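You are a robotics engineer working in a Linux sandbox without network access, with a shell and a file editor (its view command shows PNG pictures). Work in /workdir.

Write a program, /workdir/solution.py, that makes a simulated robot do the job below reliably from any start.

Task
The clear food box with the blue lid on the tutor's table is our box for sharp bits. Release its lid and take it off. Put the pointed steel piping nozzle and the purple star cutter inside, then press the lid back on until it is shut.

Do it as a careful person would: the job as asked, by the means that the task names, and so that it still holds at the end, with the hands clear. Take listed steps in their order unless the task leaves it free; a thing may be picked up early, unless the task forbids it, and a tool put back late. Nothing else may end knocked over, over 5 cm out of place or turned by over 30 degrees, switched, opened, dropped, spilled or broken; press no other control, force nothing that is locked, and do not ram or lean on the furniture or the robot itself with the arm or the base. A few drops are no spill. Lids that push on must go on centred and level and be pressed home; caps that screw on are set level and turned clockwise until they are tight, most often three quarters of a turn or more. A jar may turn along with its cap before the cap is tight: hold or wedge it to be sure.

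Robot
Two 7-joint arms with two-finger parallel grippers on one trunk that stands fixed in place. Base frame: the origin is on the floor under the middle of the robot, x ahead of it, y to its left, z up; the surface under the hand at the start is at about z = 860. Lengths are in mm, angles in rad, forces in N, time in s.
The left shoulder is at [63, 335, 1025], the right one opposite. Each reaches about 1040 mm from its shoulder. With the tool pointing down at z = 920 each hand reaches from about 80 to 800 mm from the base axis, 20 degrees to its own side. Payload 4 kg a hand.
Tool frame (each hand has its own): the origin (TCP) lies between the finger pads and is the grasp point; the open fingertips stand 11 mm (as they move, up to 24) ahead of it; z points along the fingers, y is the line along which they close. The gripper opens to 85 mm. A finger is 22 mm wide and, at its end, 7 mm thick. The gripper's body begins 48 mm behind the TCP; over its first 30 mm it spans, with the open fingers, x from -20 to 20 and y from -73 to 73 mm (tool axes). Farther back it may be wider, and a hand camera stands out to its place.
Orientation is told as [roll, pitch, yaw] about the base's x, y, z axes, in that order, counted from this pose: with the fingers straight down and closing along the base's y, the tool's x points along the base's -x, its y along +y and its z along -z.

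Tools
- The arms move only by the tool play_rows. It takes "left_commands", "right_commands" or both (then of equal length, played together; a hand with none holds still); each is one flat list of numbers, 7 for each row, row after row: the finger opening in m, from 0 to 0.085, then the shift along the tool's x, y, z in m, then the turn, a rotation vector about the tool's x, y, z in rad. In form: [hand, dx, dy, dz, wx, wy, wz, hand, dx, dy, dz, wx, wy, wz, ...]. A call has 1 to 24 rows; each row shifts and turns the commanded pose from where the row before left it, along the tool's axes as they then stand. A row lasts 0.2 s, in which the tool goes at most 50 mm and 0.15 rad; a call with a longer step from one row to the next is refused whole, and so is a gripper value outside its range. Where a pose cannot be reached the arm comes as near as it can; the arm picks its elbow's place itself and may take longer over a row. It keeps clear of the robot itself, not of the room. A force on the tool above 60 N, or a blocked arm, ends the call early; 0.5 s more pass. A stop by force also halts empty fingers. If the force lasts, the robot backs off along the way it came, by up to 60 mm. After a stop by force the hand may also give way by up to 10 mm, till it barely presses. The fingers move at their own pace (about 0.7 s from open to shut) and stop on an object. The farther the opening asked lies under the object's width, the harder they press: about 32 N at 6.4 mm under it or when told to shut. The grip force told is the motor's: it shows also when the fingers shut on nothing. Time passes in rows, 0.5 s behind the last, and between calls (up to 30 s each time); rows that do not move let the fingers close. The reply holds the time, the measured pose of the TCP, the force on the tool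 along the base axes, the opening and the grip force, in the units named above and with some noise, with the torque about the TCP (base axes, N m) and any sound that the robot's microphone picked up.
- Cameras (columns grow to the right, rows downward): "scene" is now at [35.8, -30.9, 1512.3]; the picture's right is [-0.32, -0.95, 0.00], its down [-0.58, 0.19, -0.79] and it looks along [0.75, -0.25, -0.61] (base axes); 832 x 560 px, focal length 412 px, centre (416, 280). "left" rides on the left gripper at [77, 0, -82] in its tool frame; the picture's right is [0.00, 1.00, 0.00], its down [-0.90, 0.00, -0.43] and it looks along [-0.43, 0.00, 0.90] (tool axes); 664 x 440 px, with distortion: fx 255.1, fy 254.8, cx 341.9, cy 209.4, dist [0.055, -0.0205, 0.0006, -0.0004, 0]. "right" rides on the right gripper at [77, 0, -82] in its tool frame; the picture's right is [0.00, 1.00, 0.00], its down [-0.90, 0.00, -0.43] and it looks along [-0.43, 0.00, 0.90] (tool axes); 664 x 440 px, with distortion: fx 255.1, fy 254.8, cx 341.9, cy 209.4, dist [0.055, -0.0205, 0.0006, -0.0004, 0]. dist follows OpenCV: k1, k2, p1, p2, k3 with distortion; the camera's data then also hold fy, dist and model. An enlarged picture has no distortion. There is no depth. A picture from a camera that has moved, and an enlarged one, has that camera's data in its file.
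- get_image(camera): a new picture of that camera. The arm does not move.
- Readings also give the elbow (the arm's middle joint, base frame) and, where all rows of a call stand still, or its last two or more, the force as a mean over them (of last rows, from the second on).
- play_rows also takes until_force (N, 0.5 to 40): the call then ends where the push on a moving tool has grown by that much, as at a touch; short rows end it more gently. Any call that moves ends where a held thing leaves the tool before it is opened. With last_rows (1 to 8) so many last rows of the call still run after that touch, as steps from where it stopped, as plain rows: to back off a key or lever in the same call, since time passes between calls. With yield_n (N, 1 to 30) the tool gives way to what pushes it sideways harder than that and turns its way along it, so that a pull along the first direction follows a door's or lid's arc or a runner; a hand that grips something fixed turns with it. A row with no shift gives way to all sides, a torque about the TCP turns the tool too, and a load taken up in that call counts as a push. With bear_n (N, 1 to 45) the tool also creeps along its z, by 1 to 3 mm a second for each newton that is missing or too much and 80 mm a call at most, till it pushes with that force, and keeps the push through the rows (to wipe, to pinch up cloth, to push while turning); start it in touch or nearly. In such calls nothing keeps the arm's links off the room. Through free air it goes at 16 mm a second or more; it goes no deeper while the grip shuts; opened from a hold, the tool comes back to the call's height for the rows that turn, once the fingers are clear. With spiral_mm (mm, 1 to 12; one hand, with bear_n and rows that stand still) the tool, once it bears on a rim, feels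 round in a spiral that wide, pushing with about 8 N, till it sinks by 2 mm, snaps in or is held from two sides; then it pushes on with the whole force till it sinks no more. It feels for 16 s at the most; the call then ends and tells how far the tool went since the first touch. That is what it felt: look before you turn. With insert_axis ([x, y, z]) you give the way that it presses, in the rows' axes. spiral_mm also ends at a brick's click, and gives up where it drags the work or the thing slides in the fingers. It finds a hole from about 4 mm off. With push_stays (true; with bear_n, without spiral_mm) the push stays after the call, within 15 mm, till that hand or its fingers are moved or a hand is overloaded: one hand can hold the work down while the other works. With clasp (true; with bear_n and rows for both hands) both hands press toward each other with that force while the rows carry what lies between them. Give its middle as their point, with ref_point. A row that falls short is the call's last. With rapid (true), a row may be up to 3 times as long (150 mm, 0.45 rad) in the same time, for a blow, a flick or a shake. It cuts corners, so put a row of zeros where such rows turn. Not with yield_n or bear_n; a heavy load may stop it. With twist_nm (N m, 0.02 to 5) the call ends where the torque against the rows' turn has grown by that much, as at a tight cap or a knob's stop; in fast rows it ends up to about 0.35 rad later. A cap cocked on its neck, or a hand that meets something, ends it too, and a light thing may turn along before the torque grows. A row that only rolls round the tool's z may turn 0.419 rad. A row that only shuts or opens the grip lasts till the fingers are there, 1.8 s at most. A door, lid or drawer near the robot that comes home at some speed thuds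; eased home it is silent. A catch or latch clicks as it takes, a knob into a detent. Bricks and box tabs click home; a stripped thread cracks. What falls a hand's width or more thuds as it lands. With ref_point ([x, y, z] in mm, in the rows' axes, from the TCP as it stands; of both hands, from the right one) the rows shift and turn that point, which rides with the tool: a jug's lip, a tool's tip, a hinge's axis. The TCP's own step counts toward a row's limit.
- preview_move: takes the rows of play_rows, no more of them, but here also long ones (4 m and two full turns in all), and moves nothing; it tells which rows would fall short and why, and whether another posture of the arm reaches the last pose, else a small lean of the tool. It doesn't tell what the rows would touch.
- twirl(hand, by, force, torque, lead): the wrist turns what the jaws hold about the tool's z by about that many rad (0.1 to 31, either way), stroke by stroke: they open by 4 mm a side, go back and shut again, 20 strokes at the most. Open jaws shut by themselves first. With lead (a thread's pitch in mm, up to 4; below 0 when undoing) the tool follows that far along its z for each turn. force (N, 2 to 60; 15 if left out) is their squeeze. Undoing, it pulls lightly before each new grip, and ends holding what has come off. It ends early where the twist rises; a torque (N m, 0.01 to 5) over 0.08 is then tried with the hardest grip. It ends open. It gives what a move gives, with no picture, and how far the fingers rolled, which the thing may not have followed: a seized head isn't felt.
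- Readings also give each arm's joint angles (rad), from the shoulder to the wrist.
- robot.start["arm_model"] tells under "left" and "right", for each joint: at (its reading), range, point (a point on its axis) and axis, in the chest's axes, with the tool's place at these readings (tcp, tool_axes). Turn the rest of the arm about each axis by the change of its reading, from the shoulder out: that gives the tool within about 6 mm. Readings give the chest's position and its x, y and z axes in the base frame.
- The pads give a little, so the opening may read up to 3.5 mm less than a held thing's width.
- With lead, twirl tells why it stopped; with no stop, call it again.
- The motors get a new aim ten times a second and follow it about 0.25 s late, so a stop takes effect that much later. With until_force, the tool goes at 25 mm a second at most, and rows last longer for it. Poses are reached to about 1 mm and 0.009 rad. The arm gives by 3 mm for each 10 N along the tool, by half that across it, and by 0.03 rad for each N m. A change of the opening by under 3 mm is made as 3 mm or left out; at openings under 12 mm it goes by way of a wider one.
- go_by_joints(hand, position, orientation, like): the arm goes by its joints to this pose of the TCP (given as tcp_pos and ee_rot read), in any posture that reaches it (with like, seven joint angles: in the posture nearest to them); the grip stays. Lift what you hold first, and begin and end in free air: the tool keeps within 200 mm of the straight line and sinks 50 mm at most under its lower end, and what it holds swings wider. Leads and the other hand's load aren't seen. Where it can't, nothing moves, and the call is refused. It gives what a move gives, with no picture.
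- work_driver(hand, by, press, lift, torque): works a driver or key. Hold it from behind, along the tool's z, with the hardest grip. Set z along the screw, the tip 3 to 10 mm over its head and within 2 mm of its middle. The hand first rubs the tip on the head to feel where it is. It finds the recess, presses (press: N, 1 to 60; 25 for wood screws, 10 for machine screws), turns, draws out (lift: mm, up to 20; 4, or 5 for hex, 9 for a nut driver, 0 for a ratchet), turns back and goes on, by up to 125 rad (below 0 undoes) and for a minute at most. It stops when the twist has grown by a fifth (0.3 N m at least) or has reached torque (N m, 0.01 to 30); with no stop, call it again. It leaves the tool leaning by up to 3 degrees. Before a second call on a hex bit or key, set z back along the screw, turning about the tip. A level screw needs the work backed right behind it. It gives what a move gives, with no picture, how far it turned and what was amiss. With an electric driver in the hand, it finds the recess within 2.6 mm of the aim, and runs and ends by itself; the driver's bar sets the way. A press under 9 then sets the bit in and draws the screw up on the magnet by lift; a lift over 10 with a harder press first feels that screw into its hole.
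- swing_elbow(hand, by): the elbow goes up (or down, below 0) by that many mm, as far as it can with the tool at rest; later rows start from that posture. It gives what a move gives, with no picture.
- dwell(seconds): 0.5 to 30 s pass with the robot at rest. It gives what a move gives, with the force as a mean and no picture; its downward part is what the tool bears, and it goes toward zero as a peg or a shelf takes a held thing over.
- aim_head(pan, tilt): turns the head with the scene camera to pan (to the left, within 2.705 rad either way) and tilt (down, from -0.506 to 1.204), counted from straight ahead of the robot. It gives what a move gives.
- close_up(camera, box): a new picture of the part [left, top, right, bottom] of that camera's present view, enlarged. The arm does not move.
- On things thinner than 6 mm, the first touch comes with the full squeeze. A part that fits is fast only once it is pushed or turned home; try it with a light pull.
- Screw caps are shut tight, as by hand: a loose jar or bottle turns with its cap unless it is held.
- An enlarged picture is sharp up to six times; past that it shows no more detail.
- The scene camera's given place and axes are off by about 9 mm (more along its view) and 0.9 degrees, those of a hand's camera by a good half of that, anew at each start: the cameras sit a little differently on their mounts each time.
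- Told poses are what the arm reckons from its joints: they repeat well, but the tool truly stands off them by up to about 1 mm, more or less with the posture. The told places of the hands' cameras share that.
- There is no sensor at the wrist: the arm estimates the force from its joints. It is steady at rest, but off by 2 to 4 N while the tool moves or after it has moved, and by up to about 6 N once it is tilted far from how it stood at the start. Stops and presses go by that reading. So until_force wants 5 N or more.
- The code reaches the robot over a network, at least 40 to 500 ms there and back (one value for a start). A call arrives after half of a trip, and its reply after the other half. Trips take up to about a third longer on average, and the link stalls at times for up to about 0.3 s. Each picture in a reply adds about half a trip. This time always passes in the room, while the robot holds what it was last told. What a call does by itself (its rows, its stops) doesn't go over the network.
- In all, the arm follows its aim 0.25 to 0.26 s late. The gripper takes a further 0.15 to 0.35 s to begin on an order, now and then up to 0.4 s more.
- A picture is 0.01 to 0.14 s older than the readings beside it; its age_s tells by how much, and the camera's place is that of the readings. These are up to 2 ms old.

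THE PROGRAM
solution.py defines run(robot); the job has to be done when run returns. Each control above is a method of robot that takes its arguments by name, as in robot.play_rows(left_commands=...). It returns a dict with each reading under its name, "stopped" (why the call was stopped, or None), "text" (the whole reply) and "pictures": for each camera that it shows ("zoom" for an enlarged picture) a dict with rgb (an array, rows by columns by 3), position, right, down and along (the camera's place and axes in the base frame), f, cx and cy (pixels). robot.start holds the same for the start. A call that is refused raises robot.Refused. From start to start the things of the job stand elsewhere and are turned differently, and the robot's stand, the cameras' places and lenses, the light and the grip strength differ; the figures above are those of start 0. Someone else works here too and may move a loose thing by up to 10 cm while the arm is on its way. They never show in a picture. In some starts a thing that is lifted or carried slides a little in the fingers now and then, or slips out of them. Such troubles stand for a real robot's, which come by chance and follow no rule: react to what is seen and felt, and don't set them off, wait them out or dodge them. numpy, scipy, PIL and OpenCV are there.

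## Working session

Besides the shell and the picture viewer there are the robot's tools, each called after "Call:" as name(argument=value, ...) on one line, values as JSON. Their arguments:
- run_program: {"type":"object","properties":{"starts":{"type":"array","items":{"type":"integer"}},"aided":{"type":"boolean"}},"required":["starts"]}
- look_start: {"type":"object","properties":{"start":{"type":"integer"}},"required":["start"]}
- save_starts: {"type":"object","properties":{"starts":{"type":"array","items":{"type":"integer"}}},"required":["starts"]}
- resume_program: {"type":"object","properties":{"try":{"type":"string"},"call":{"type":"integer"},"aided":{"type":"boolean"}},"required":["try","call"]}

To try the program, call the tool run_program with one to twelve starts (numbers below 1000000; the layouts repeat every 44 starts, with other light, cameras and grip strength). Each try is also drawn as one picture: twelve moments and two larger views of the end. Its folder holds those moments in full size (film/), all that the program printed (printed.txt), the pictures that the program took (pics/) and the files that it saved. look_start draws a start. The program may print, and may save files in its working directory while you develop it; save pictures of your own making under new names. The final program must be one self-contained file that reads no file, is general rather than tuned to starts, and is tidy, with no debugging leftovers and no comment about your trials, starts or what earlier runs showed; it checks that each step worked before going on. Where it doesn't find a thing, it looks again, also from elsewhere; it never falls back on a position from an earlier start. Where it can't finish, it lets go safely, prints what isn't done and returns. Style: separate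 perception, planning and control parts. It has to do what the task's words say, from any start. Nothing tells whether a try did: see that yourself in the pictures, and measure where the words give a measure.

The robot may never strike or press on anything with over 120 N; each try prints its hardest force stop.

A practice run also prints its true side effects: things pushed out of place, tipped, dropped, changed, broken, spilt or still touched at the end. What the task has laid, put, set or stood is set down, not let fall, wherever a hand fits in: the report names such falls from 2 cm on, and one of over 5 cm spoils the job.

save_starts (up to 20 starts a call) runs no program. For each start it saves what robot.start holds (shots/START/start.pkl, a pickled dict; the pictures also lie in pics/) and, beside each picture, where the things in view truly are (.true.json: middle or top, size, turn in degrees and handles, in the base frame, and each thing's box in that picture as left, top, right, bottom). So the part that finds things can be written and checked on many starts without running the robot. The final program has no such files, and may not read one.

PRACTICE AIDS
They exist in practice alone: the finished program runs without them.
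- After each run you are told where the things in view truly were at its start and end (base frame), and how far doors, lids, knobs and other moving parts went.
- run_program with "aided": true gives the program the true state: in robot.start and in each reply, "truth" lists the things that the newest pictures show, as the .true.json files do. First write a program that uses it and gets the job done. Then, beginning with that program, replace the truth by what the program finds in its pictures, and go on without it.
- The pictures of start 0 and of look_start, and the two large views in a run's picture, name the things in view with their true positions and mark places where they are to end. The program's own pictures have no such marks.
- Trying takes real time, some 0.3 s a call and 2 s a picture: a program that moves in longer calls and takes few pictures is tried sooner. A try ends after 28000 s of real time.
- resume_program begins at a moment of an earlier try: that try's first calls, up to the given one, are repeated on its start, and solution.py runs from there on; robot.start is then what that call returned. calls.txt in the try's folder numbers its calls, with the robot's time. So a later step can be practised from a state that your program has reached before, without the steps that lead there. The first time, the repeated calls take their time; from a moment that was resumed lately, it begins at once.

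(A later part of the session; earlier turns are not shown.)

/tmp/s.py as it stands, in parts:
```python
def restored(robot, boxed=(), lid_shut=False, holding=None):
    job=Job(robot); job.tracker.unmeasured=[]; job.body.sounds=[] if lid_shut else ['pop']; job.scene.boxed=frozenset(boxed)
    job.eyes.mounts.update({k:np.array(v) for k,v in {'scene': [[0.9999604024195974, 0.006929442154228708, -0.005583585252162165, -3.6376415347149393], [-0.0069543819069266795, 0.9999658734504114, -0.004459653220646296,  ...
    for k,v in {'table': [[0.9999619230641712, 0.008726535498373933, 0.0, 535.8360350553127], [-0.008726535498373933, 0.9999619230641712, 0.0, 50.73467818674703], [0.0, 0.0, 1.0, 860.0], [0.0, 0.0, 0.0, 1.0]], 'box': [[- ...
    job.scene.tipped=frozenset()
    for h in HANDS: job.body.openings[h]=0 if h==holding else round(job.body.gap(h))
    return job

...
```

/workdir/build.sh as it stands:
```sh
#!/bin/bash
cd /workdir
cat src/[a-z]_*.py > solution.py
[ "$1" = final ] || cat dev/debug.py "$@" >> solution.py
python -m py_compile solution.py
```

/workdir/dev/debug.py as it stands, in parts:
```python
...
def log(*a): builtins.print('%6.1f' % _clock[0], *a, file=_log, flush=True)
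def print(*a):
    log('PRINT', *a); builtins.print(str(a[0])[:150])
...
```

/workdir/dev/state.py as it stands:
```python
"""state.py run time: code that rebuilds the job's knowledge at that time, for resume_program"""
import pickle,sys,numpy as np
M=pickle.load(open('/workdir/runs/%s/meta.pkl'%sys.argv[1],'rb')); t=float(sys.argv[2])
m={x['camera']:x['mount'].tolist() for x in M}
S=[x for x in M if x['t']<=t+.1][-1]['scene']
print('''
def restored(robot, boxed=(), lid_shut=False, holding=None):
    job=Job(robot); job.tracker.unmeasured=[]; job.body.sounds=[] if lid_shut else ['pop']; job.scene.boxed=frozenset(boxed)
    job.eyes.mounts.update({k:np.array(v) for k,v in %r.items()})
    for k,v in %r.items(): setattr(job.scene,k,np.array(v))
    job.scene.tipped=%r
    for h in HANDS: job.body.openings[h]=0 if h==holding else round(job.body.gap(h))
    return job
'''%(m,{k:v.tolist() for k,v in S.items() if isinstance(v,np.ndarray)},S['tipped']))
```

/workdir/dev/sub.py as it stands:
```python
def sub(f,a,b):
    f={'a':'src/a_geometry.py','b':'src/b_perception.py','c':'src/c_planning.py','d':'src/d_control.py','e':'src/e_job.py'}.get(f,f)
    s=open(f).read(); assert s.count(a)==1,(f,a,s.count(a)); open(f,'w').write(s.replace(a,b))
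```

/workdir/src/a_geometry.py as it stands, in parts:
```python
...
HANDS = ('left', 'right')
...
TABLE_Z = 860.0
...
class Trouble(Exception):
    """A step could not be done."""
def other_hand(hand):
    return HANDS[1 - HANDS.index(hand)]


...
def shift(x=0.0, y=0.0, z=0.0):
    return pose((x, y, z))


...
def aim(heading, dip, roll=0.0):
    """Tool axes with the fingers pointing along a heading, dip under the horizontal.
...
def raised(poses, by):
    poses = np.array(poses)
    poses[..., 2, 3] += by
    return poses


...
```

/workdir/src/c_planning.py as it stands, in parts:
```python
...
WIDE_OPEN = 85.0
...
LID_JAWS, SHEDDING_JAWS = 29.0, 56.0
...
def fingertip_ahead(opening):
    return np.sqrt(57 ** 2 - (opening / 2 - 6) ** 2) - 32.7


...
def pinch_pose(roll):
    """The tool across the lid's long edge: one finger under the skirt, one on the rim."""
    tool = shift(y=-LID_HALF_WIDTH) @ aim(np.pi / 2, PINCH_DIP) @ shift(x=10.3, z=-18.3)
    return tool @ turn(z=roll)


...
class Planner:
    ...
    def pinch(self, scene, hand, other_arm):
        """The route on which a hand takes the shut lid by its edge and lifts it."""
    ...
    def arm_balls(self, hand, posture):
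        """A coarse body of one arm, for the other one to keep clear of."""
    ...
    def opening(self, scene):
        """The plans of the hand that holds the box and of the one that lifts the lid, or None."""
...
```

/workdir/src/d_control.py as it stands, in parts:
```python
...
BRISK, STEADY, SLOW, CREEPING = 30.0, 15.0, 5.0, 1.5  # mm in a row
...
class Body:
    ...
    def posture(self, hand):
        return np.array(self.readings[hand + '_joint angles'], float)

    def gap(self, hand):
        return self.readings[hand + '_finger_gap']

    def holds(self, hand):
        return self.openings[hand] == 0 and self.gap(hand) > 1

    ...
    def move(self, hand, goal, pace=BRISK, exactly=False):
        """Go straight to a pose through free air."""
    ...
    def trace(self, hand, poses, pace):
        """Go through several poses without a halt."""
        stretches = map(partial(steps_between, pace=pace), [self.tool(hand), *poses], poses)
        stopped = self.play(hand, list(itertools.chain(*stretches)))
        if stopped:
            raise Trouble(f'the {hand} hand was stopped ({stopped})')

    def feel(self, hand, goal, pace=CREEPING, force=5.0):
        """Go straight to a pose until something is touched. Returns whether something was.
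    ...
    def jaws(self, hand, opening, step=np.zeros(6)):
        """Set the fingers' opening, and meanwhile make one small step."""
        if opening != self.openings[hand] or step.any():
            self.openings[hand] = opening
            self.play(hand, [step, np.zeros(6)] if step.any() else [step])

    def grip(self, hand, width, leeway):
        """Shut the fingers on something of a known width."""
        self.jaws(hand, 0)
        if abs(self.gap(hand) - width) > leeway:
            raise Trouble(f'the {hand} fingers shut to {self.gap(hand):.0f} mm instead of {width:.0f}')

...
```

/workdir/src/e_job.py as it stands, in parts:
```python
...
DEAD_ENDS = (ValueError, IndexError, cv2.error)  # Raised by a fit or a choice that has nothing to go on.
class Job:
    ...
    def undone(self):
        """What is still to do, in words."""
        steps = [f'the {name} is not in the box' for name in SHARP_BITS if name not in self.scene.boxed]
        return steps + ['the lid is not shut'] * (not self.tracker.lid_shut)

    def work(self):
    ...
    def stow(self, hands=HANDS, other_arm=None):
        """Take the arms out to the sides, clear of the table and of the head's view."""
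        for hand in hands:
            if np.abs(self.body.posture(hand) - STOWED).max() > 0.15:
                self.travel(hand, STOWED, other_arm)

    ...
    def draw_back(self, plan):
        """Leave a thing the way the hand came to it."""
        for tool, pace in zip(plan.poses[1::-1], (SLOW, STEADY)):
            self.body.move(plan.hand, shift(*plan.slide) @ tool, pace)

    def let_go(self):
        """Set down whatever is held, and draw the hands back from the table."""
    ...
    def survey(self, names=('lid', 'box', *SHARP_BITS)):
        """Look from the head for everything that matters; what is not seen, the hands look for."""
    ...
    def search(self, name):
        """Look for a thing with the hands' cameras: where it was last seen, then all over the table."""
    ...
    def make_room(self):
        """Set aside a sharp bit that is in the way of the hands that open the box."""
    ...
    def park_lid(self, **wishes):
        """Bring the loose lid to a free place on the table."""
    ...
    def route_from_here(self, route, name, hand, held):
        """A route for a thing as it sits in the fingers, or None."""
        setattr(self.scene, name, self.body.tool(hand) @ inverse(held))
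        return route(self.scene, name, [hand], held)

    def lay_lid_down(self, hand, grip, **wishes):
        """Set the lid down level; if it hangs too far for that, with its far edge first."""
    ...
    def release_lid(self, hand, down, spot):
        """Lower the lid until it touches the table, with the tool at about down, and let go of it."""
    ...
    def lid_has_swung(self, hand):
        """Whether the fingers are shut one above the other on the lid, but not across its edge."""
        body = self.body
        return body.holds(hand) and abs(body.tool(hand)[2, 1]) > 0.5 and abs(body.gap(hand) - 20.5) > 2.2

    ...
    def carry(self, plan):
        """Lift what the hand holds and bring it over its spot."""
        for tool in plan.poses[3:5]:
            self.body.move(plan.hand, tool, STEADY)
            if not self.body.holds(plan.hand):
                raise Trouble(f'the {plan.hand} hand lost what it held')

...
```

Call:
resume_program(try="071_start3009", call=68, aided=true)

```text
start 3009: the program ran to its end; ended at 121 s after 7 calls; force stops 0; side effects: food box was pushed out of place; food box is still touched; food box/cap is still touched; picture: runs/076_start3009/film.png
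truly, at the start (base frame, mm): food box middle [783.0, 30.0, 890.0], turned 90.0 degrees; used piping nozzle middle [680.0, 71.0, 881.0], turned 89.0 degrees; star cookie cutter middle [633.0, -337.0, 870.0], turned -26.0 degrees; right tutor socket switch middle [272.0, 127.0, 931.0], turned to -7.0 degrees (shut -7.0, open 7.0); left tutor socket switch middle [272.0, 83.0, 931.0], turned to -7.0 degrees (shut -7.0, open 7.0); plain cookie middle [563.0, -120.0, 864.0], turned 90.0 degrees; two-tier marbled cake middle [525.0, 485.0, 991.0], turned 90.0 degrees
truly, at the end (base frame, mm): food box middle [778.0, 40.0, 904.0], turned 100.0 degrees; used piping nozzle middle [680.0, 71.0, 881.0], turned 89.0 degrees; star cookie cutter middle [633.0, -337.0, 870.0], turned -26.0 degrees; lid middle [770.0, 36.0, 937.0], turned 99.0 degrees; plain cookie middle [563.0, -120.0, 864.0], turned 90.0 degrees; left tutor socket switch middle [272.0, 83.0, 931.0], turned to -7.0 degrees (shut -7.0, open 7.0); right tutor socket switch middle [272.0, 127.0, 931.0], turned to -7.0 degrees (shut -7.0, open 7.0)
truly, parts that move: right tutor socket switch turns from -7 (shut) to 7 (open) degrees: -7 at the start, -7 to -7 on the way, -7 at the end; left tutor socket switch turns from -7 (shut) to 7 (open) degrees: -7 at the start, -7 to -7 on the way, -7 at the end
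start [711.   29.2 932.7] 20.4 85.3 ([770.0, 31.0, 937.0], 91.0, 14, 0) ([779.0, 31.0, 903.0], 91.0, 14, 0)
grip [710.6  30.1 932.6] 20.4 67.2 ([770.0, 36.0, 937.0], 99.0, 15, 120) ([778.0, 40.0, 904.0], 100.0, 15, 120)
```

```bash
cd /workdir; cat > /tmp/e.py <<'EOF'
from sub import sub
sub('e', '''        body.grip(holder, width, 6)
        if body.feel(lifter, lifted, SLOW, 10.0):
            raise Trouble('the lid has not come off')

        body.jaws(holder, WIDE_OPEN)
        self.draw_back(hold)
        self.stow([holder], planner.arm_balls(lifter, body.posture(lifter)))
        self.lay_lid_down(lifter, pinch.grip)
''', '''        body.jaws(holder, width - 5)
        came_off = body.gap(holder) > width - 3 and not body.feel(lifter, lifted, SLOW, 10.0)
        body.jaws(holder, WIDE_OPEN)
        if not came_off:
            raise Trouble('the lid has not come off')
        self.draw_back(hold)
        self.lay_lid_down(lifter, pinch.grip)
''')
sub('e', '''        if planner.opening(scene) is None:
            self.make_room()
            return
''', '''        if planner.opening(scene) is None:
            if self.tracker.lid_shut:
                self.make_room()
            else:
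                self.park_lid()
            return
''')
sub('e', '''        """Set the lid down level; if it hangs too far for that, with its far edge first."""
        body, parking = self.body, partial(self.planner.aside, **wishes)
        plan = self.route_from_here(parking, 'lid', hand, self.tracker.lid_in_hand(hand, grip))
        if plan is None:
            body.move(hand, raised(body.tool(hand), 30), STEADY)
            plan = self.route_from_here(parking, 'lid', hand, grip)
            if plan is None:
                raise Trouble('there is no free route for the lid')
            plan.poses[3:5] = raised(plan.poses[3:5], 30)
        self.carry(plan)
        self.release_lid(hand, plan.poses[5], plan.spot)
''', '''        """Set the lid down level, unless it hangs too far for that."""
        self.stow_beside(hand)
        parking = partial(self.planner.aside, **wishes)
        plan = self.route_from_here(parking, 'lid', hand, self.tracker.lid_in_hand(hand, grip))
        if plan is None:
            self.lay_hanging_lid_down(hand)
        else:
            self.carry(plan)
            self.release_lid(hand, plan.poses[5], plan.spot)

    def lay_hanging_lid_down(self, hand):
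        """Carry a lid that hangs from the fingers high over everything, and set it down far edge first."""
        body, tool = self.body, self.body.tool(hand)
        self.stow_beside(hand)
        body.move(hand, raised(tool @ shift(z=-12), 30), SLOW)
        plan = self.route_from_here(self.planner.aside, 'lid', hand, pinch_pose(roll_of(tool)))
        if plan is None:
            raise Trouble('there is no free route for the lid')
        plan.poses[3:5] = raised(plan.poses[3:5], 70)
        self.carry(plan)
        self.release_lid(hand, plan.poses[5], plan.spot)
''')
sub('e', '''        if self.lid_has_swung(hand) or body''', '''        if self.tracker.lid_has_swung(hand) or body''')
sub('e', '''    def lid_has_swung(self, hand):
        """Whether the fingers are shut one above the other on the lid, but not across its edge."""
        body = self.body
        return body.holds(hand) and abs(body.tool(hand)[2, 1]) > 0.5 and abs(body.gap(hand) - 20.5) > 2.2

''', '')
sub('b', '''    def lid_in_hand(self, hand, grip):
        """The tool's pose in the frame of the lid that it holds. Glare can feign a slight turn of it."""
''', '''    def lid_has_swung(self, hand):
        """Whether the fingers are shut one above the other on the loose lid, but no longer across its edge."""
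        on_lid = self.body.holds(hand) and abs(self.body.tool(hand)[2, 1]) > 0.5 and not self.lid_shut
        return on_lid and abs(self.body.gap(hand) - 20.5) > 2.2

    def lid_in_hand(self, hand, grip):
        """The tool's pose in the frame of the lid that it holds. Glare can feign a slight turn of it."""
        if self.lid_has_swung(hand):
            raise Trouble('the lid has swung in the fingers')
''')
sub('e', '''    def begin(self, plan, other_arm=None):''', '''    def stow_beside(self, hand):
        """Take the other arm away from a hand that stays where it is."""
        self.stow([other_hand(hand)], self.planner.arm_balls(hand, self.body.posture(hand)))

    def begin(self, plan, other_arm=None):''')
sub('c', '''    side = np.sign(tool[2, 1])
    fingertip = shift(y=-side * (SHEDDING_JAWS / 2 + 7), z=fingertip_ahead(SHEDDING_JAWS))
''', '''    fingertip = shift(y=-np.sign(tool[2, 1]) * (SHEDDING_JAWS / 2 + 7), z=fingertip_ahead(SHEDDING_JAWS))
''')
sub('c', '''aim(0, 1.05, -side * np.pi / 2)''', '''aim(0, 1.05, roll_of(tool))''')
sub('c', '''def lid_jaws_shift(tool, opening):''', '''def roll_of(tool):
    """The quarter turn by which a hand is rolled whose fingers stand one above the other."""
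    return -np.sign(tool[2, 1]) * np.pi / 2


def lid_jaws_shift(tool, opening):''')
EOF
./py /tmp/e.py; grep -l "gap 1[0-8]\.\|gap 2[3-6]\." runs/0[4-7]*/log.txt | wc -l
cat > /tmp/g.py <<'EOF'
import glob,re
for f in sorted(glob.glob('/workdir/runs/0[4-7]*/log.txt')):
    L=open(f).read().split('\n'); last={}; step=''
    for l in L:
        if '>>' in l: step=l.split('>>')[1]
        m=re.search(r'#(\d+) play (\w) .*?\] \[(.*?)\] F.*gap ([\d.]+)',l)
        if not m: continue
        n,h,rot,g=m.groups(); g=float(g); r=[float(x) for x in rot.split(',')]
        if h in last and 19.5<last[h]<21.5 and abs(g-20.5)>1.6 and g<27 and abs(r[0])>0.6: print(f.split('/')[3],n,h,last[h],g,step, 'STOP' in l)
        last[h]=g
EOF
./py /tmp/g.py | tail -70
```

```text
106
042_start110 250 r 20.4 16.8  seat_lid right #244 False
046_start110 236 r 20.4 14.9  seat_lid right #234 True
051_start120 192 l 20.4 17.6  lay_lid_down left #190 False
051_start120 221 r 20.4 0.0  take_lid #208 True
052_start131 89 l 20.4 12.4  lay_lid_down left #86 False
052_start136 167 l 19.9 17.3  lay_lid_down left #165 False
060_start110 556 r 20.4 13.7  seat_lid right #555 False
060_start110 632 r 20.4 13.9  seat_lid right #630 False
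060_start31022 185 l 20.3 12.8  seat_lid left #183 False
060_start456789 210 l 20.4 18.0  lay_lid_down left #207 False
066_start2002 456 r 20.8 13.2  take_lid #420 False
066_start2002 775 r 20.5 12.8  take_lid #642 False
066_start2005 305 l 20.8 13.4  take_lid #270 False
066_start2005 949 r 21.1 12.8  take_lid #920 False
066_start2006 217 l 20.8 12.5  take_lid #148 False
066_start2006 356 l 20.3 12.8  take_lid #244 False
066_start2008 773 l 20.4 13.2  take_lid #701 False
066_start31022 597 l 20.3 12.4  take_lid #379 False
066_start456789 274 l 20.8 13.6  take_lid #170 True
066_start456789 364 l 20.8 13.6  take_lid #320 False
068_start2000 385 r 20.5 13.6  seat_lid right #377 False
068_start2002 380 l 20.5 12.5  seat_lid left #379 False
068_start2002 464 l 20.5 14.0  hook_lid #459 False
068_start2006 385 l 20.3 13.1  seat_lid left #377 False
068_start2008 428 l 20.4 13.7  seat_lid left #421 False
069_start2000 282 r 20.5 15.5  seat_lid right #274 False
069_start2000 580 r 20.5 13.6  seat_lid right #570 False
069_start2002 596 l 20.5 12.5  seat_lid left #595 False
069_start2006 239 l 20.0 14.1  seat_lid left #229 False
069_start2006 405 l 20.0 13.1  lay_lid_down left #402 False
069_start2008 649 l 20.8 12.4  seat_lid left #645 False
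069_start2009 74 l 20.5 17.3  lay_lid_down left #70 True
069_start2009 216 l 20.5 13.3  seat_lid left #208 False
070_start2009 704 l 20.9 13.0  seat_lid left #699 False
070_start2010 475 l 20.5 13.6  seat_lid left #471 False
070_start31022 395 l 20.3 12.1  seat_lid left #391 False
071_start3010 77 l 20.0 16.4  lay_lid_down left #72 True
071_start3011 77 l 20.4 16.0  lay_lid_down left #73 True
```

```bash
cd /workdir; s(){ echo == $1 $2; grep -A${3:-7} -B2 "#$2 play" runs/$1/log.txt | cut -c1-200; }; s 060_start31022 185; s 069_start2009 216; s 069_start2006 239; s 070_start2010 475; s 070_start31022 395; s 068_start2002 380;  s 069_start2000 282
```

```text
== 060_start31022 185
 337.6 >> seat_lid left #183
 341.7    #184 play l 17  [628.9, 103.4, 940.3] [-0.99, 0.009, 1.595] F [-0.9, -3.5, 10.3] M [0.35, -0.15, 0.43] gap 20.3  
 343.6    #185 play l 6 {'until_force': 5.0} [628.8, 106.7, 926.0] [-0.93, 0.018, 1.588] F [0.8, -2.0, 2.4] M [-0.21, 0.11, 0.35] gap 12.8  
 344.9    #186 play l 1  [629.3, 106.8, 925.5] [-0.921, 0.017, 1.589] F [0.8, -2.9, 1.6] M [0.02, 0.06, 0.46] gap 29.5  
 347.0    #187 play l 7  [608.9, 106.0, 926.7] [-0.921, 0.017, 1.587] F [1.5, -1.0, 2.3] M [-0.1, 0.42, 0.17] gap 29.5  
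 348.9    #188 play l 6  [549.0, 106.0, 972.1] [-0.923, 0.019, 1.586] F [1.1, -1.8, 2.2] M [-0.01, 0.39, 0.29] gap 29.5  
 352.4    #189 go_b l 0  [421.6, 552.3, 1326.0] [-0.831, 0.759, 3.063] F [0.4, -3.0, 2.8] M [-0.35, 0.22, 0.18] gap 29.5  
 356.0    #190 go_b l 0  [358.5, 579.6, 1220.7] [0.0, 0.145, -2.444] F [0.1, -0.8, 0.5] M [0.3, -0.09, -0.06] gap 29.5  
 356.0 >> survey #190
 356.0       fit lid [1.0, 1.0, 1.0]
== 069_start2009 216
 368.1  =  in hand [-0.8  2.9  5.4  8.8  1.4  3.2] (656.7 21.7 916.9 y-87.0 t9.9) ([653.0, 21.0, 925.0], 92.0, 10, 368)
 374.0    #215 play l 24  [600.5, 24.7, 930.5] [-0.977, 0.044, 1.517] F [-2.9, 0.4, 7.1] M [0.49, -0.88, 0.31] gap 20.5  
 376.2    #216 play l 7  [605.0, 25.3, 925.9] [-0.857, 0.064, 1.515] F [0.5, 0.6, 0.0] M [0.14, -0.13, 0.1] gap 13.3  
 376.2  =  in hand [ 0.1 -2.1 17.7 16.5 -7.5 -7.9] (661.3 22.2 922.4 y-99.2 t17.9) ([660.0, 22.0, 931.0], 88.0, 33, 376)
 377.8    #218 play l 3  [605.8, 23.4, 928.4] [-0.851, -0.065, 1.519] F [-0.1, 2.6, -0.7] M [-0.17, -0.22, -0.18] gap 13.3  
 379.1    #219 play l 3  [593.9, 25.7, 928.8] [-0.85, -0.063, 1.512] F [2.0, -1.2, -1.9] M [0.29, -0.03, 0.14] gap 13.3  
 381.1    #220 play l 6  [592.8, 25.3, 956.7] [-0.859, -0.054, 1.51] F [0.6, 0.7, -0.8] M [-0.01, -0.09, -0.05] gap 13.3  
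 381.1    ## trial slide n [2.5, 1.7, -1.4, -0.1, -0.2] [('H', 1.1, 64.0, 15), ('S', 10.7, 61.0, 3), ('S', 12.7, 57.0, 10), ('S', 30.8, 63.0, 33)] moved None end None
 381.1  =  in hand [ 1.  -3.5 12.9  8.4 -4.5 -7.9] (646.3 22.7 942.9 y-101.0 t2.1) ([647.0, 21.0, 962.0], 88.0, 34, 381)
 381.1    ## slid
== 069_start2006 239
 386.5    #237 play l 13  [565.7, -25.4, 931.4] [-0.885, 0.03, 1.529] F [-2.6, -2.2, 6.1] M [0.45, -0.25, 0.08] gap 20.0  
 386.5  =  in hand [ 0.3  4.  15.4 23.2  0.2  0.2] (626.4 -28.0 928.1 y-92.3 t23.7) ([622.0, -28.0, 937.0], 89.0, 27, 386)
 387.9    #239 play l 3  [570.1, -26.1, 937.0] [-0.733, 0.03, 1.532] F [-2.4, -2.4, 3.5] M [0.38, -0.12, 0.18] gap 14.1  
 389.1    #240 play l 3  [557.8, -24.6, 933.1] [-0.735, 0.023, 1.532] F [0.3, -2.2, -1.2] M [0.45, 0.2, 0.09] gap 14.1  
 391.1    #241 play l 7  [557.3, -24.9, 965.8] [-0.744, 0.023, 1.533] F [-0.4, -0.2, -2.7] M [0.13, -0.25, -0.19] gap 14.1  
 391.1    ## trial slide n [1.9, 0.8, -0.8, 1.4, 0.2] [('H', 0.3, 65.0, 17), ('S', 5.8, 57.0, 4), ('S', 5.8, 56.0, 5), ('S', 33.1, 69.0, 27)] moved None end None
 391.1  =  in hand [-0.9  4.2 16.8 30.9  2.5  0.6] (617.6 -26.7 952.8 y-91.4 t20.3) ([613.0, -27.0, 962.0], 89.0, 21, 391)
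 391.1    ## slid
 391.1 >> lay_lid_down left #242
 391.1  =  in hand [-0.6  3.2 19.7 33.4  2.4  0.6] (617.4 -26.9 952.8 y-91.4 t20.5) ([613.0, -27.0, 962.0], 89.0, 21, 391)
== 070_start2010 475
 794.1    #473 play l 3  [548.3, -13.7, 936.2] [-0.962, 0.075, 1.503] F [-2.6, 0.8, 11.4] M [-0.17, 0.14, -0.05] gap 20.5  
 794.1  =  in hand [ 2.1  1.7  4.4  6.9 -0.6  0. ] (609.1 -20.0 922.3 y-90.5 t9.0) ([606.0, -18.0, 932.0], 86.0, 10, 794)
 800.0    #475 play l 24  [553.6, -9.3, 927.3] [-0.897, 0.052, 1.503] F [-1.2, 0.3, 3.6] M [0.12, 0.52, 0.19] gap 13.6  
 802.1    #476 play l 7  [559.0, -10.4, 930.7] [-0.805, 0.058, 1.506] F [-1.8, 0.6, 4.0] M [0.18, 0.1, 0.01] gap 13.3  
 802.1  =  in hand [-0.9 -4.2  9.8  1.6 -9.6 -9. ] (612.7 -15.6 917.2 y-99.9 t10.2) ([614.0, -13.0, 932.0], 86.0, 28, 802)
 808.1    #478 play l 24  [561.0, -23.1, 923.7] [-1.047, -0.07, 1.687] F [-2.0, 2.0, 3.1] M [-0.08, 0.55, -0.23] gap 13.3  
 813.1    #479 play l 21  [573.1, -24.0, 927.1] [-0.797, -0.092, 1.664] F [-2.2, 0.3, 5.5] M [0.01, 0.18, 0.09] gap 12.7  
 813.1  =  in hand [ 0.3  0.6 -0.1 -1.4  0.2  0. ] (627.3 -18.9 913.0 y-90.7 t1.4) ([627.0, -19.0, 930.0], 96.0, 32, 813)
 816.6    #481 play l 12  [539.4, -22.1, 925.9] [-0.801, -0.115, 1.588] F [0.5, 2.7, 4.3] M [-0.15, 0.72, -0.21] gap 12.7  
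 817.5    #482 play l 1 {'until_force': 5.0} [539.0, -22.8, 925.9] [-0.81, -0.115, 1.588] F [0.8, 2.2, 4.5] M [-0.19, 0.82, -0.07] gap 12.7  
== 070_start31022 395
 668.9    #393 play l 3  [636.5, 115.9, 938.7] [-0.991, 0.014, 1.539] F [-1.6, -2.6, 10.3] M [-0.43, 0.19, 0.52] gap 20.3  
 668.9  =  in hand [ 0.6  3.6  3.1  7.9 -0.7  0. ] (698.8 112.6 924.3 y-91.9 t9.3) ([694.0, 112.0, 935.0], 86.0, 9, 669)
 674.9    #395 play l 24  [638.8, 117.7, 932.1] [-0.922, -0.038, 1.545] F [1.5, -1.6, 1.6] M [0.11, 0.35, 0.27] gap 12.1  
 677.0    #396 play l 7  [643.6, 117.3, 934.0] [-0.824, -0.035, 1.541] F [0.5, -2.8, 2.2] M [0.15, 0.65, 0.37] gap 12.1  
 677.0  =  in hand [ 1.4 -0.8 23.3 23.6 -5.5 -4.6] (701.9 113.3 932.7 y-97.2 t23.5) ([695.0, 116.0, 944.0], 87.0, 44, 677)
 683.7    #398 play l 24  [652.3, 112.5, 937.6] [-0.59, -0.113, 1.611] F [-0.7, -1.1, 3.7] M [-0.18, 0.2, -0.03] gap 12.1  
 686.6    #399 play l 11  [660.0, 112.4, 941.1] [-0.441, -0.117, 1.597] F [-1.6, -1.1, 5.2] M [0.03, -0.09, 0.09] gap 12.1  
 686.6  =  in hand [-0.1 -0.3  0.5  0.8 -0.5  0. ] (713.4 114.3 918.5 y-91.7 t2.1) ([711.0, 115.0, 931.0], 91.0, 23, 687)
 689.0    #401 play l 5  [655.3, 112.1, 938.8] [-0.667, -0.11, 1.625] F [0.9, -1.9, 2.2] M [0.14, 0.2, 0.35] gap 12.1  
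 690.3    #402 play l 3  [643.5, 112.5, 942.1] [-0.684, -0.108, 1.627] F [0.3, -2.8, 0.8] M [0.3, 0.07, 0.38] gap 12.1  
== 068_start2002 380
 640.2  =  in hand [ 0.1  0.1 -0.1 -0.   0.1  0. ] (572.2 33.6 927.2 y-89.5 t15.7) ([567.0, 32.0, 936.0], 93.0, 16, 640)
 640.2 >> seat_lid left #379
 646.1    #380 play l 24  [525.2, 28.9, 930.5] [1.017, -0.004, -1.567] F [0.9, 2.2, -0.8] M [-0.39, -0.1, -0.32] gap 12.5  
 649.0    #381 play l 10  [532.2, 28.2, 933.7] [0.875, 0.0, -1.567] F [0.5, 1.6, 0.8] M [-0.27, -0.01, -0.34] gap 12.5  
 649.0  =  in hand [-0.8 -1.7 18.3 15.4  6.8  6. ] (588.9 31.5 930.3 y-82.8 t17.0) ([585.0, 28.0, 943.0], 91.0, 41, 649)
 654.9    #383 play l 24  [537.3, 37.9, 928.5] [0.86, -0.093, -1.684] F [0.4, 1.5, -0.6] M [-0.29, 0.03, -0.13] gap 12.5  
 659.0    #384 play l 17  [546.6, 36.9, 933.1] [0.623, -0.117, -1.66] F [-0.5, 0.2, 2.2] M [-0.07, -0.13, -0.11] gap 12.0  
 659.0  =  in hand [-0.7 -0.1  0.  -0.6  0.3  0. ] (600.4 33.8 915.5 y-89.8 t0.8) ([599.0, 32.0, 932.0], 85.0, 31, 659)
 662.6    #386 play l 12  [512.2, 36.6, 930.7] [0.619, -0.131, -1.562] F [1.5, 1.4, -0.5] M [-0.18, 0.27, -0.2] gap 12.0  
 663.5    #387 play l 1 {'until_force': 5.0} [512.4, 36.6, 930.6] [0.619, -0.131, -1.562] F [1.4, 1.4, -0.6] M [-0.18, 0.27, -0.19] gap 12.0  
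== 069_start2000 282
 529.1  =  in hand [ 2.1  2.6  3.4  6.2 -0.9 -0. ] (650.0 -15.0 916.6 y-89.4 t7.3) ([647.0, -15.0, 926.0], 91.0, 8, 529)
 535.4    #281 play r 24  [593.2, -15.1, 930.9] [0.953, 0.016, -1.568] F [-1.4, 0.6, 4.1] M [-0.7, -0.53, -0.4] gap 20.5  
 538.0    #282 play r 9  [599.7, -13.9, 936.1] [0.817, 0.026, -1.567] F [-2.6, 0.0, 9.4] M [-0.35, -0.3, -0.22] gap 15.5  
 538.0  =  in hand [-0.5  2.4  9.7 16.7 -1.5 -0.4] (659.8 -13.9 923.2 y-90.3 t16.9) ([656.0, -15.0, 932.0], 89.0, 18, 538)
 539.6    #284 play r 1  [601.8, -14.4, 937.1] [0.789, 0.033, -1.567] F [-3.3, 1.4, 6.2] M [-0.46, -0.29, -0.21] gap 15.2  
 541.0    #285 play r 3  [588.4, -14.4, 934.8] [0.787, 0.049, -1.573] F [-0.8, 2.6, 1.4] M [-0.14, -0.13, -0.17] gap 14.3  
 543.2    #286 play r 7  [588.3, -15.9, 966.2] [0.792, 0.042, -1.564] F [0.2, 2.1, -2.7] M [-0.25, -0.06, -0.33] gap 14.3  
 543.2    ## trial slide n [0.4, -0.2, -2.5, 2.3, 0.8] [('H', 0.6, 63.0, 16), ('S', 8.7, 58.0, 4), ('S', 12.1, 58.0, 8), ('S', 26.2, 64.0, 18)] moved None end None
 543.2  =  in hand [ 0.9  1.7 16.8 27.1 -0.4 -0.1] (646.2 -15.6 955.2 y-89.7 t18.7) ([644.0, -17.0, 964.0], 89.0, 23, 543)
 543.2    ## slid
```

```bash
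cd /workdir; cat > /tmp/e.py <<'EOF'
from sub import sub
sub('e', '''        body, tool = self.body, self.body.tool(hand)
        self.stow_beside(hand)
        body.move(hand, raised(tool @ shift(z=-12), 30), SLOW)
        plan = self.route_from_here(self.planner.aside, 'lid', hand, pinch_pose(roll_of(tool)))
''', '''        self.stow_beside(hand)
        clear = self.body.tool(hand) @ shift(z=-15)
        self.body.trace(hand, [clear, raised(clear, 30)], SLOW)
        plan = self.route_from_here(self.planner.aside, 'lid', hand, pinch_pose(roll_of(clear)))
''')
sub('e', '''        for hand in sorted(HANDS, key=self.body.gap):
            try:
                if self.body.holds(hand):
                    self.body.feel(hand, raised(self.body.tool(hand), -150), SLOW)
                    self.body.jaws(hand, min(self.body.gap(hand) + 8, WIDE_OPEN))
                tool = self.body.tool(hand)
                if tool[2, 3] < TABLE_Z + 110:
                    self.body.move(hand, tool @ shift(z=-65), SLOW)
                    self.body.move(hand, raised(self.body.tool(hand), 30), STEADY)
            except Trouble as trouble:
                print(f'Trouble while letting go: {trouble}.')
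''', '''        hanging = [hand for hand in HANDS if self.tracker.lid_has_swung(hand)]
        steps = [(self.free_hand, hand) for hand in sorted(HANDS, key=self.body.gap) if hand not in hanging]
        steps += [(step, hand) for hand in hanging for step in (self.lay_hanging_lid_down, self.free_hand)]
        for step, hand in steps:
            try:
                step(hand)
            except (Trouble, *DEAD_ENDS) as trouble:
                print(f'Trouble while letting go: {trouble}.')

    def free_hand(self, hand):
        """Lower what a hand holds until it touches, open the fingers and draw back."""
        body = self.body
        if body.holds(hand):
            body.feel(hand, raised(body.tool(hand), -220), SLOW)
            body.jaws(hand, min(body.gap(hand) + 8, WIDE_OPEN))
        if body.tool(hand)[2, 3] < TABLE_Z + 110:
            body.move(hand, body.tool(hand) @ shift(z=-65), SLOW)
            body.move(hand, raised(body.tool(hand), 30), STEADY)
''')
EOF
./py /tmp/e.py; for r in 069_start2009 060_start31022 052_start131 051_start120 052_start136 042_start110 046_start110; do ls runs/$r | tr '\n' ' '; echo; done; grep "#216 \|#74 " runs/069_start2009/log.txt | cut -c1-100; sed -n '214,217p' runs/069_start2009/calls.txt; grep -B8 -A12 "#89 play" runs/052_start131/log.txt | cut -c1-200
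```

```text
calls.txt film film.png log.txt meta.pkl pics printed.txt solution.py 
calls.txt film film.png log.txt meta.pkl pics printed.txt solution.py 
calls.txt film film.png keys.pkl log.txt meta.pkl pics printed.txt solution.py 
calls.txt film film.png keys.pkl log.txt meta.pkl pics printed.txt solution.py 
calls.txt film film.png keys.pkl log.txt meta.pkl pics printed.txt solution.py 
calls.txt film film.png keys.pkl log.txt meta.pkl pics printed.txt solution.py 
calls.txt film film.png keys.pkl log.txt meta.pkl pics printed.txt solution.py 
 140.8    #74 play l 13 {'until_force': 8.0} [518.5, 178.8, 930.7] [-0.958, 0.019, 2.269] F [0.8, -1
 376.2    #216 play l 7  [605.0, 25.3, 925.9] [-0.857, 0.064, 1.515] F [0.5, 0.6, 0.0] M [0.14, -0.1
214 368.4 s get_image
215 374.0 s play_rows
216 376.2 s play_rows
217 376.4 s get_image
 148.6    #82 play l 6 {'until_force': 10.0} [702.3, -66.5, 959.3] [-1.237, 0.0, 1.546] F [-1.5, 1.3, -0.5] M [-0.19, -0.09, -0.13] gap 20.4  
 149.8    #83 play r 1  [768.3, -131.5, 882.9] [0.005, 1.119, -1.63] F [-0.8, -1.9, 2.5] M [-0.25, 0.29, -0.3] gap 85.2  
 153.1    #84 play r 13  [764.6, -188.3, 910.3] [0.005, 1.118, -1.62] F [-0.8, -0.6, 2.3] M [-0.26, 0.24, -0.33] gap 85.2  
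 154.5    #85 play r 4  [764.1, -207.0, 954.3] [-0.011, 1.117, -1.644] F [-0.9, -0.6, 2.8] M [-0.37, 0.34, -0.31] gap 85.2  
 160.6    #86 go_b r 0  [357.5, -579.2, 1220.8] [-0.002, 0.143, 2.438] F [-0.3, 2.8, 0.6] M [-0.37, -0.19, -0.07] gap 85.2  
 160.6 >> lay_lid_down left #86
 160.6  =  in hand [ 0.2 -0.8 -0.7 -2.4  0.1  0. ] (762.8 -68.2 955.4 y-91.4 t12.9) ([759.0, -67.0, 963.0], 89.0, 13, 161)
 162.2    #88 play l 1  [702.4, -66.7, 952.7] [-1.237, 0.0, 1.546] F [-2.0, -0.4, 2.6] M [-0.17, 0.21, 0.12] gap 20.4  
 164.8    #89 play l 10  [568.8, -2.8, 960.7] [-1.018, 0.002, 2.267] F [-1.6, -0.7, 3.6] M [-0.16, 0.18, 0.04] gap 12.4  
 165.3    #90 play l 13 {'until_force': 8.0} [569.0, -2.8, 960.9] [-1.016, 0.002, 2.269] F [-1.2, -0.3, 3.2] M [-0.23, 0.19, 0.0] gap 0.0 STOP stopped in row 1 (left hand): the held thing left the too
 165.3 PRINT Trouble: the left hand lost what it held.
 165.3 >> let_go #90
 168.5    #91 play l 13  [526.6, -38.8, 995.1] [-1.016, 0.002, 2.269] F [-1.4, -0.7, 3.9] M [-0.18, 0.25, 0.18] gap 14.8  
 169.5    #92 play l 2  [526.3, -38.8, 1025.0] [-1.014, 0.002, 2.267] F [-2.0, -1.3, 3.5] M [-0.24, 0.15, 0.08] gap 14.8  
 172.7    #93 go_b l 0  [502.8, 384.7, 1243.1] [-0.419, 0.295, -3.102] F [-0.3, -0.8, 0.6] M [0.18, -0.03, 0.22] gap 14.8  
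 175.8    #94 go_b l 0  [358.3, 579.7, 1221.0] [0.0, 0.145, -2.443] F [-1.9, 0.2, 2.5] M [0.08, -0.31, 0.08] gap 14.8  
 175.8 >> survey #94
 175.8       fit lid [1.0, 1.0, 1.0]
 175.8  =  lid scene (619.9 32.4 870.0 y-55.2 t0.0)  truth ([622.0, 33.0, 878.0], 125.0, 0, 170)
 175.8       fit box [0.38, 0.44, 0.4]
 175.8  =  box scene (772.8 -68.6 860.0 y88.8 t0.0)  truth ([771.0, -68.0, 890.0], 88.0, 0, 176)
```

```bash
cd /workdir; ./py dev/state.py 069_start2009 376 > /tmp/s.py; cat >> /tmp/s.py <<'EOF'
def _run(robot):
    job=restored(robot, holding='left'); job.let_go(); job.stow(); job.survey()
EOF
./build.sh /tmp/s.py
```

```text
(no output)
```

Call:
resume_program(try="069_start2009", call=216, aided=true)

```text
start 2009: the program ran to its end; ended at 426 s after 27 calls; force stops 0; side effects: food box was pushed out of place; picture: runs/077_start2009/film.png
truly, at the start (base frame, mm): food box middle [630.0, 21.0, 890.0], turned 90.0 degrees; used piping nozzle middle [786.0, 307.0, 881.0], turned -30.0 degrees; star cookie cutter middle [524.0, -251.0, 870.0], turned 48.0 degrees; plain cookie middle [410.0, -129.0, 864.0], turned 90.0 degrees; right tutor socket switch middle [272.0, 177.0, 931.0], turned to -7.0 degrees (shut -7.0, open 7.0); left tutor socket switch middle [272.0, 133.0, 931.0], turned to -7.0 degrees (shut -7.0, open 7.0); lid middle [630.0, 21.0, 919.0], turned 90.0 degrees; two-tier marbled cake middle [525.0, 535.0, 991.0], turned 90.0 degrees
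truly, at the end (base frame, mm): food box middle [687.0, 21.0, 890.0], turned 86.0 degrees; used piping nozzle middle [683.0, -32.0, 885.0], turned -120.0 degrees; star cookie cutter middle [687.0, 30.0, 874.0], turned 55.0 degrees; plain cookie middle [410.0, -129.0, 864.0], turned 90.0 degrees; left tutor socket switch middle [272.0, 133.0, 931.0], turned to -7.0 degrees (shut -7.0, open 7.0); lid middle [706.0, -204.0, 878.0], turned 71.0 degrees; right tutor socket switch middle [272.0, 177.0, 931.0], turned to -7.0 degrees (shut -7.0, open 7.0)
truly, parts that move: right tutor socket switch turns from -7 (shut) to 7 (open) degrees: -7 at the start, -7 to -7 on the way, -7 at the end; left tutor socket switch turns from -7 (shut) to 7 (open) degrees: -7 at the start, -7 to -7 on the way, -7 at the end
```

```bash
cd /workdir; cut -c1-210 $(ls -d runs/* | tail -1)/log.txt; ./py dev/state.py 060_start31022 343 > /tmp/s.py; cat >> /tmp/s.py <<'EOF'
def _run(robot):
    job=restored(robot, holding='left'); job.let_go(); job.stow(); job.survey()
EOF
./build.sh /tmp/s.py
```

```text
   0.0 >> let_go #0
 378.9    #1 play l 10  [593.3, 26.8, 965.4] [-0.857, 0.064, 1.515] F [1.3, 0.2, -2.5] M [-0.03, -0.16, -0.09] gap 13.3  
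 381.1    #2 play l 6  [593.8, 26.8, 1048.0] [-0.857, 0.064, 1.515] F [0.3, 2.1, -0.6] M [-0.18, -0.06, -0.15] gap 13.3  
 384.5    #3 play l 14  [617.5, -179.6, 1032.3] [-0.97, -0.002, 1.226] F [-1.7, 0.8, -1.2] M [-0.04, -0.43, 0.31] gap 13.3  
 390.0    #4 play l 24 {'until_force': 8.0} [616.2, -179.3, 915.7] [-0.97, -0.002, 1.226] F [0.1, 0.7, 1.6] M [0.06, 0.0, 0.05] gap 13.3  
 391.4    #5 play l 3 {'until_force': 8.0} [616.1, -178.4, 901.2] [-0.97, -0.002, 1.226] F [0.4, 1.0, 0.7] M [0.04, 0.07, 0.11] gap 13.3  
 393.9    #6 play l 9 {'until_force': 5.0} [616.5, -179.8, 888.5] [-0.97, -0.002, 1.216] F [-0.6, 1.0, 1.7] M [0.15, -0.05, 0.16] gap 13.3  
 395.5    #7 play l 2  [625.7, -183.1, 902.7] [-0.972, 0.005, 1.216] F [2.4, 0.5, -0.5] M [0.04, 0.04, -0.14] gap 56.5  
 398.2    #8 play l 10 {'until_force': 10.0} [600.0, -173.2, 897.7] [-0.519, -0.004, 1.215] F [3.0, 1.5, 0.0] M [-0.07, 0.15, -0.17] gap 56.5  
 400.5    #9 play l 8 {'until_force': 10.0} [565.9, -161.0, 899.0] [-0.52, -0.005, 1.214] F [1.2, -1.3, -0.7] M [0.22, -0.15, 0.26] gap 56.5  
 402.4    #10 play l 6  [531.6, -147.9, 964.8] [-0.522, 0.002, 1.215] F [0.3, -0.2, 0.9] M [0.14, -0.13, 0.03] gap 56.5  
 405.9    #11 play l 14  [501.1, -137.4, 1020.6] [-0.52, 0.002, 1.215] F [0.5, 0.3, -0.6] M [0.19, 0.02, 0.18] gap 56.5  
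 407.0    #12 play l 2  [501.1, -136.9, 1050.5] [-0.52, 0.002, 1.215] F [0.8, -0.3, 0.8] M [0.35, 0.01, -0.08] gap 56.5  
 409.7    #13 go_b l 0  [559.5, 326.9, 1211.5] [-0.405, 0.241, 2.558] F [2.3, -0.6, 0.1] M [-0.01, 0.11, 0.25] gap 56.5  
 412.3    #14 go_b l 0  [357.6, 579.5, 1221.0] [-0.002, 0.141, -2.44] F [1.5, -2.1, 0.1] M [0.34, 0.02, 0.18] gap 56.5  
 412.3 >> survey #14
 412.3       fit lid [1.0, 1.0, 1.0]
 412.3  =  lid scene (705.2 -204.3 870.0 y-109.2 t0.0)  truth ([706.0, -204.0, 878.0], 71.0, 0, 407)
 412.3       fit box [0.15, 0.26]
 412.3  =  box scene False  truth ([687.0, 21.0, 890.0], 86.0, 0, 412)
 412.3  =  nozzle scene (690.6 -32.2 860.0 y0.0 t0.0)  truth ([683.0, -32.0, 885.0], -120.0, 0, 412)
 412.3       fit star []
 412.3  =  star scene False  truth ([687.0, 30.0, 874.0], 55.0, 0, 412)
 412.3 >> search box #19
 416.6    #20 play l 1  [357.9, 579.2, 1220.9] [-0.004, 0.141, -2.442] F [1.6, -2.1, 0.2] M [0.34, 0.03, 0.18] gap 85.3  
 419.4    #21 go_b l 0  [532.3, 378.5, 1201.3] [-0.001, 0.41, -2.728] F [1.9, 0.4, 0.1] M [0.08, 0.2, -0.02] gap 85.3  
 422.1    #22 go_b l 0  [552.4, 23.1, 1033.4] [0.0, 0.421, 3.138] F [0.7, 4.4, 0.6] M [-0.43, -0.1, -0.4] gap 85.3  
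 422.1  -  plan left cost 0.2 None [0.69, 0.43, 0.0, 1.43, 0.32, 0.97, -0.83] [0.68, 0.43, -0.03, 1.43, 0.34, 0.97, -0.84]
 422.1       fit box [0.02, 0.52, 0.49]
 422.1  =  box left (686.4 20.7 860.0 y86.1 t0.0)  truth ([687.0, 21.0, 890.0], 86.0, 0, 422)
 422.1 >> search star #24
 425.0    #25 go_b l 0  [552.2, 31.7, 1037.0] [0.002, 0.421, 3.14] F [0.2, -1.3, 0.8] M [0.25, -0.1, 0.24] gap 85.3  
 425.0  -  plan left cost 0.0 None [0.68, 0.42, 0.0, 1.44, 0.32, 0.97, -0.82] [0.66, 0.42, -0.03, 1.44, 0.33, 0.97, -0.83]
 425.0       fit star [0.83, 0.31]
 425.0  =  star left (686.8 28.8 860.0 y-17.1 t0.0)  truth ([687.0, 30.0, 874.0], 55.0, 0, 425)
 425.0 END cpu 3 calls 27
```

Call:
resume_program(try="060_start31022", call=185, aided=true)

```text
start 31022: the program ran to its end; ended at 394 s after 25 calls; force stops 0; side effects: none; picture: runs/078_start31022/film.png
truly, at the start (base frame, mm): food box middle [680.0, 108.0, 890.0], turned 90.0 degrees; used piping nozzle middle [580.0, 285.0, 881.0], turned 30.0 degrees; star cookie cutter middle [633.0, -286.0, 870.0], turned -44.0 degrees; plain cookie middle [460.0, -42.0, 864.0], turned 90.0 degrees; right tutor socket switch middle [322.0, 127.0, 931.0], turned to -7.0 degrees (shut -7.0, open 7.0); left tutor socket switch middle [322.0, 83.0, 931.0], turned to -7.0 degrees (shut -7.0, open 7.0); lid middle [680.0, 108.0, 919.0], turned 90.0 degrees; two-tier marbled cake middle [575.0, 485.0, 991.0], turned 90.0 degrees
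truly, at the end (base frame, mm): food box middle [706.0, 107.0, 890.0], turned 90.0 degrees; used piping nozzle middle [704.0, 157.0, 885.0], turned 24.0 degrees; star cookie cutter middle [704.0, 98.0, 874.0], turned -66.0 degrees; plain cookie middle [460.0, -42.0, 864.0], turned 90.0 degrees; left tutor socket switch middle [322.0, 83.0, 931.0], turned to -7.0 degrees (shut -7.0, open 7.0); right tutor socket switch middle [322.0, 127.0, 931.0], turned to -7.0 degrees (shut -7.0, open 7.0); lid middle [766.0, -104.0, 878.0], turned 91.0 degrees; two-tier marbled cake middle [575.0, 485.0, 991.0], turned 90.0 degrees
truly, parts that move: right tutor socket switch turns from -7 (shut) to 7 (open) degrees: -7 at the start, -7 to -7 on the way, -7 at the end; left tutor socket switch turns from -7 (shut) to 7 (open) degrees: -7 at the start, -7 to -7 on the way, -7 at the end
```

```bash
cd /workdir; cut -c1-210 $(ls -d runs/* | tail -1)/log.txt; ./py dev/state.py 071_start3009 75.3 > /tmp/s.py; cat >> /tmp/s.py <<'EOF'
def _run(robot):
    job=restored(robot, lid_shut=True); job.work(); print(str(job.undone()))
ATTEMPTS=4
EOF
./build.sh /tmp/s.py
```

```text
   0.0 >> let_go #0
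 346.2    #1 play l 10  [617.0, 106.3, 964.4] [-0.93, 0.015, 1.588] F [0.5, -0.1, 1.5] M [-0.18, 0.25, 0.14] gap 12.8  
 348.2    #2 play l 5  [617.8, 107.0, 1038.2] [-0.923, 0.016, 1.588] F [-0.4, -3.0, 1.9] M [0.17, 0.09, 0.34] gap 12.8  
 352.7    #3 play l 15  [667.5, -108.8, 1033.2] [-0.97, 0.002, 1.572] F [-0.2, -2.7, 2.2] M [-0.16, 0.22, 0.43] gap 12.8  
 358.2    #4 play l 24 {'until_force': 8.0} [668.3, -109.3, 915.4] [-0.97, 0.0, 1.572] F [-0.1, -2.1, 2.4] M [0.03, 0.45, 0.57] gap 12.8  
 359.5    #5 play l 3 {'until_force': 8.0} [668.2, -109.1, 901.0] [-0.97, 0.0, 1.572] F [0.1, -2.6, 2.6] M [0.06, 0.23, 0.64] gap 12.8  
 362.1    #6 play l 9 {'until_force': 5.0} [668.8, -108.1, 888.9] [-0.97, 0.0, 1.572] F [0.7, -1.8, 3.6] M [-0.15, 0.44, 0.43] gap 12.8  
 363.7    #7 play l 2  [678.1, -108.6, 902.8] [-0.977, 0.0, 1.571] F [1.1, -3.0, 1.8] M [0.04, 0.34, 0.45] gap 56.0  
 366.4    #8 play l 10 {'until_force': 10.0} [650.2, -107.5, 898.8] [-0.518, -0.002, 1.569] F [-0.8, -2.6, 1.0] M [0.14, 0.08, 0.22] gap 55.6  
 368.5    #9 play l 7 {'until_force': 10.0} [615.9, -108.9, 898.8] [-0.52, 0.0, 1.569] F [1.0, -2.0, 1.8] M [0.16, -0.05, 0.25] gap 55.6  
 371.2    #10 play l 6  [578.6, -108.7, 962.8] [-0.52, 0.007, 1.569] F [0.1, -1.7, -0.4] M [0.21, -0.04, 0.03] gap 55.6  
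 374.5    #11 play l 13  [546.7, -108.7, 1019.5] [-0.52, 0.007, 1.569] F [-0.1, -1.4, 0.1] M [-0.06, -0.24, 0.13] gap 56.0  
 375.8    #12 play l 3  [546.8, -109.2, 1049.2] [-0.518, 0.007, 1.569] F [0.2, -1.9, 0.5] M [0.2, -0.03, 0.13] gap 56.0  
 378.7    #13 go_b l 0  [563.4, 343.9, 1218.3] [-0.359, 0.265, 2.731] F [0.7, -2.2, 0.4] M [0.33, -0.07, 0.1] gap 55.6  
 381.4    #14 go_b l 0  [358.0, 579.7, 1220.9] [0.002, 0.143, -2.445] F [-0.5, -1.3, 1.3] M [0.13, -0.14, -0.03] gap 56.0  
 381.4 >> survey #14
 381.4       fit lid [1.0, 1.0, 1.0]
 381.4  =  lid scene (768.5 -103.0 870.0 y-88.1 t0.0)  truth ([766.0, -104.0, 878.0], 91.0, 0, 376)
 381.4       fit box [0.13, 0.41, 0.42]
 381.4  =  box scene (709.2 107.5 860.0 y90.6 t0.0)  truth ([706.0, 107.0, 890.0], 90.0, 0, 381)
 381.4  =  nozzle scene (718.3 159.2 860.0 y0.0 t0.0)  truth ([704.0, 157.0, 885.0], 24.0, 0, 381)
 381.4       fit star [0.21, 0.08]
 381.4  =  star scene False  truth ([704.0, 98.0, 874.0], -66.0, 0, 381)
 381.4 >> search star #20
 387.1    #21 play l 1  [358.5, 579.4, 1220.9] [0.0, 0.143, -2.438] F [0.1, -0.7, 1.5] M [0.11, -0.07, -0.03] gap 85.1  
 389.7    #22 go_b l 0  [501.6, 411.4, 1273.6] [0.054, 0.56, -2.716] F [0.9, -1.7, -0.4] M [0.14, 0.03, 0.03] gap 85.1  
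 392.9    #23 go_b l 0  [604.9, 103.5, 1037.0] [0.003, 0.419, -3.138] F [-0.4, 0.2, 1.6] M [-0.17, -0.01, -0.02] gap 85.1  
 392.9  -  plan left cost 0.1 None [0.49, 0.43, 0.0, 1.43, 0.24, 0.93, -0.6] [0.48, 0.43, -0.02, 1.43, 0.25, 0.93, -0.61]
 392.9       fit star [0.89, 0.29]
 392.9  =  star left (703.6 99.9 860.0 y6.3 t0.0)  truth ([704.0, 98.0, 874.0], -66.0, 0, 393)
 392.9 END cpu 3 calls 25
```

Call:
resume_program(try="071_start3009", call=43, aided=true)

```text
start 3009: the program ran to its end; ended at 300 s after 135 calls; force stops 0; side effects: none; picture: runs/079_start3009/film.png
truly, at the start (base frame, mm): food box middle [783.0, 30.0, 890.0], turned 90.0 degrees; used piping nozzle middle [680.0, 71.0, 881.0], turned 89.0 degrees; star cookie cutter middle [633.0, -337.0, 870.0], turned -26.0 degrees; right tutor socket switch middle [272.0, 127.0, 931.0], turned to -7.0 degrees (shut -7.0, open 7.0); left tutor socket switch middle [272.0, 83.0, 931.0], turned to -7.0 degrees (shut -7.0, open 7.0); plain cookie middle [563.0, -120.0, 864.0], turned 90.0 degrees; two-tier marbled cake middle [525.0, 485.0, 991.0], turned 90.0 degrees
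truly, at the end (base frame, mm): food box middle [778.0, 36.0, 890.0], turned 96.0 degrees; used piping nozzle middle [776.0, 82.0, 885.0], turned 89.0 degrees; star cookie cutter middle [777.0, 13.0, 874.0], turned 6.0 degrees; lid middle [705.0, 241.0, 878.0], turned 110.0 degrees; plain cookie middle [563.0, -120.0, 864.0], turned 90.0 degrees; two-tier marbled cake middle [525.0, 485.0, 991.0], turned 90.0 degrees
truly, parts that move: right tutor socket switch turns from -7 (shut) to 7 (open) degrees: -7 at the start, -7 to -7 on the way, -7 at the end; left tutor socket switch turns from -7 (shut) to 7 (open) degrees: -7 at the start, -7 to -7 on the way, -7 at the end
Trouble: the lid has not come off.
['the lid is not shut']
```

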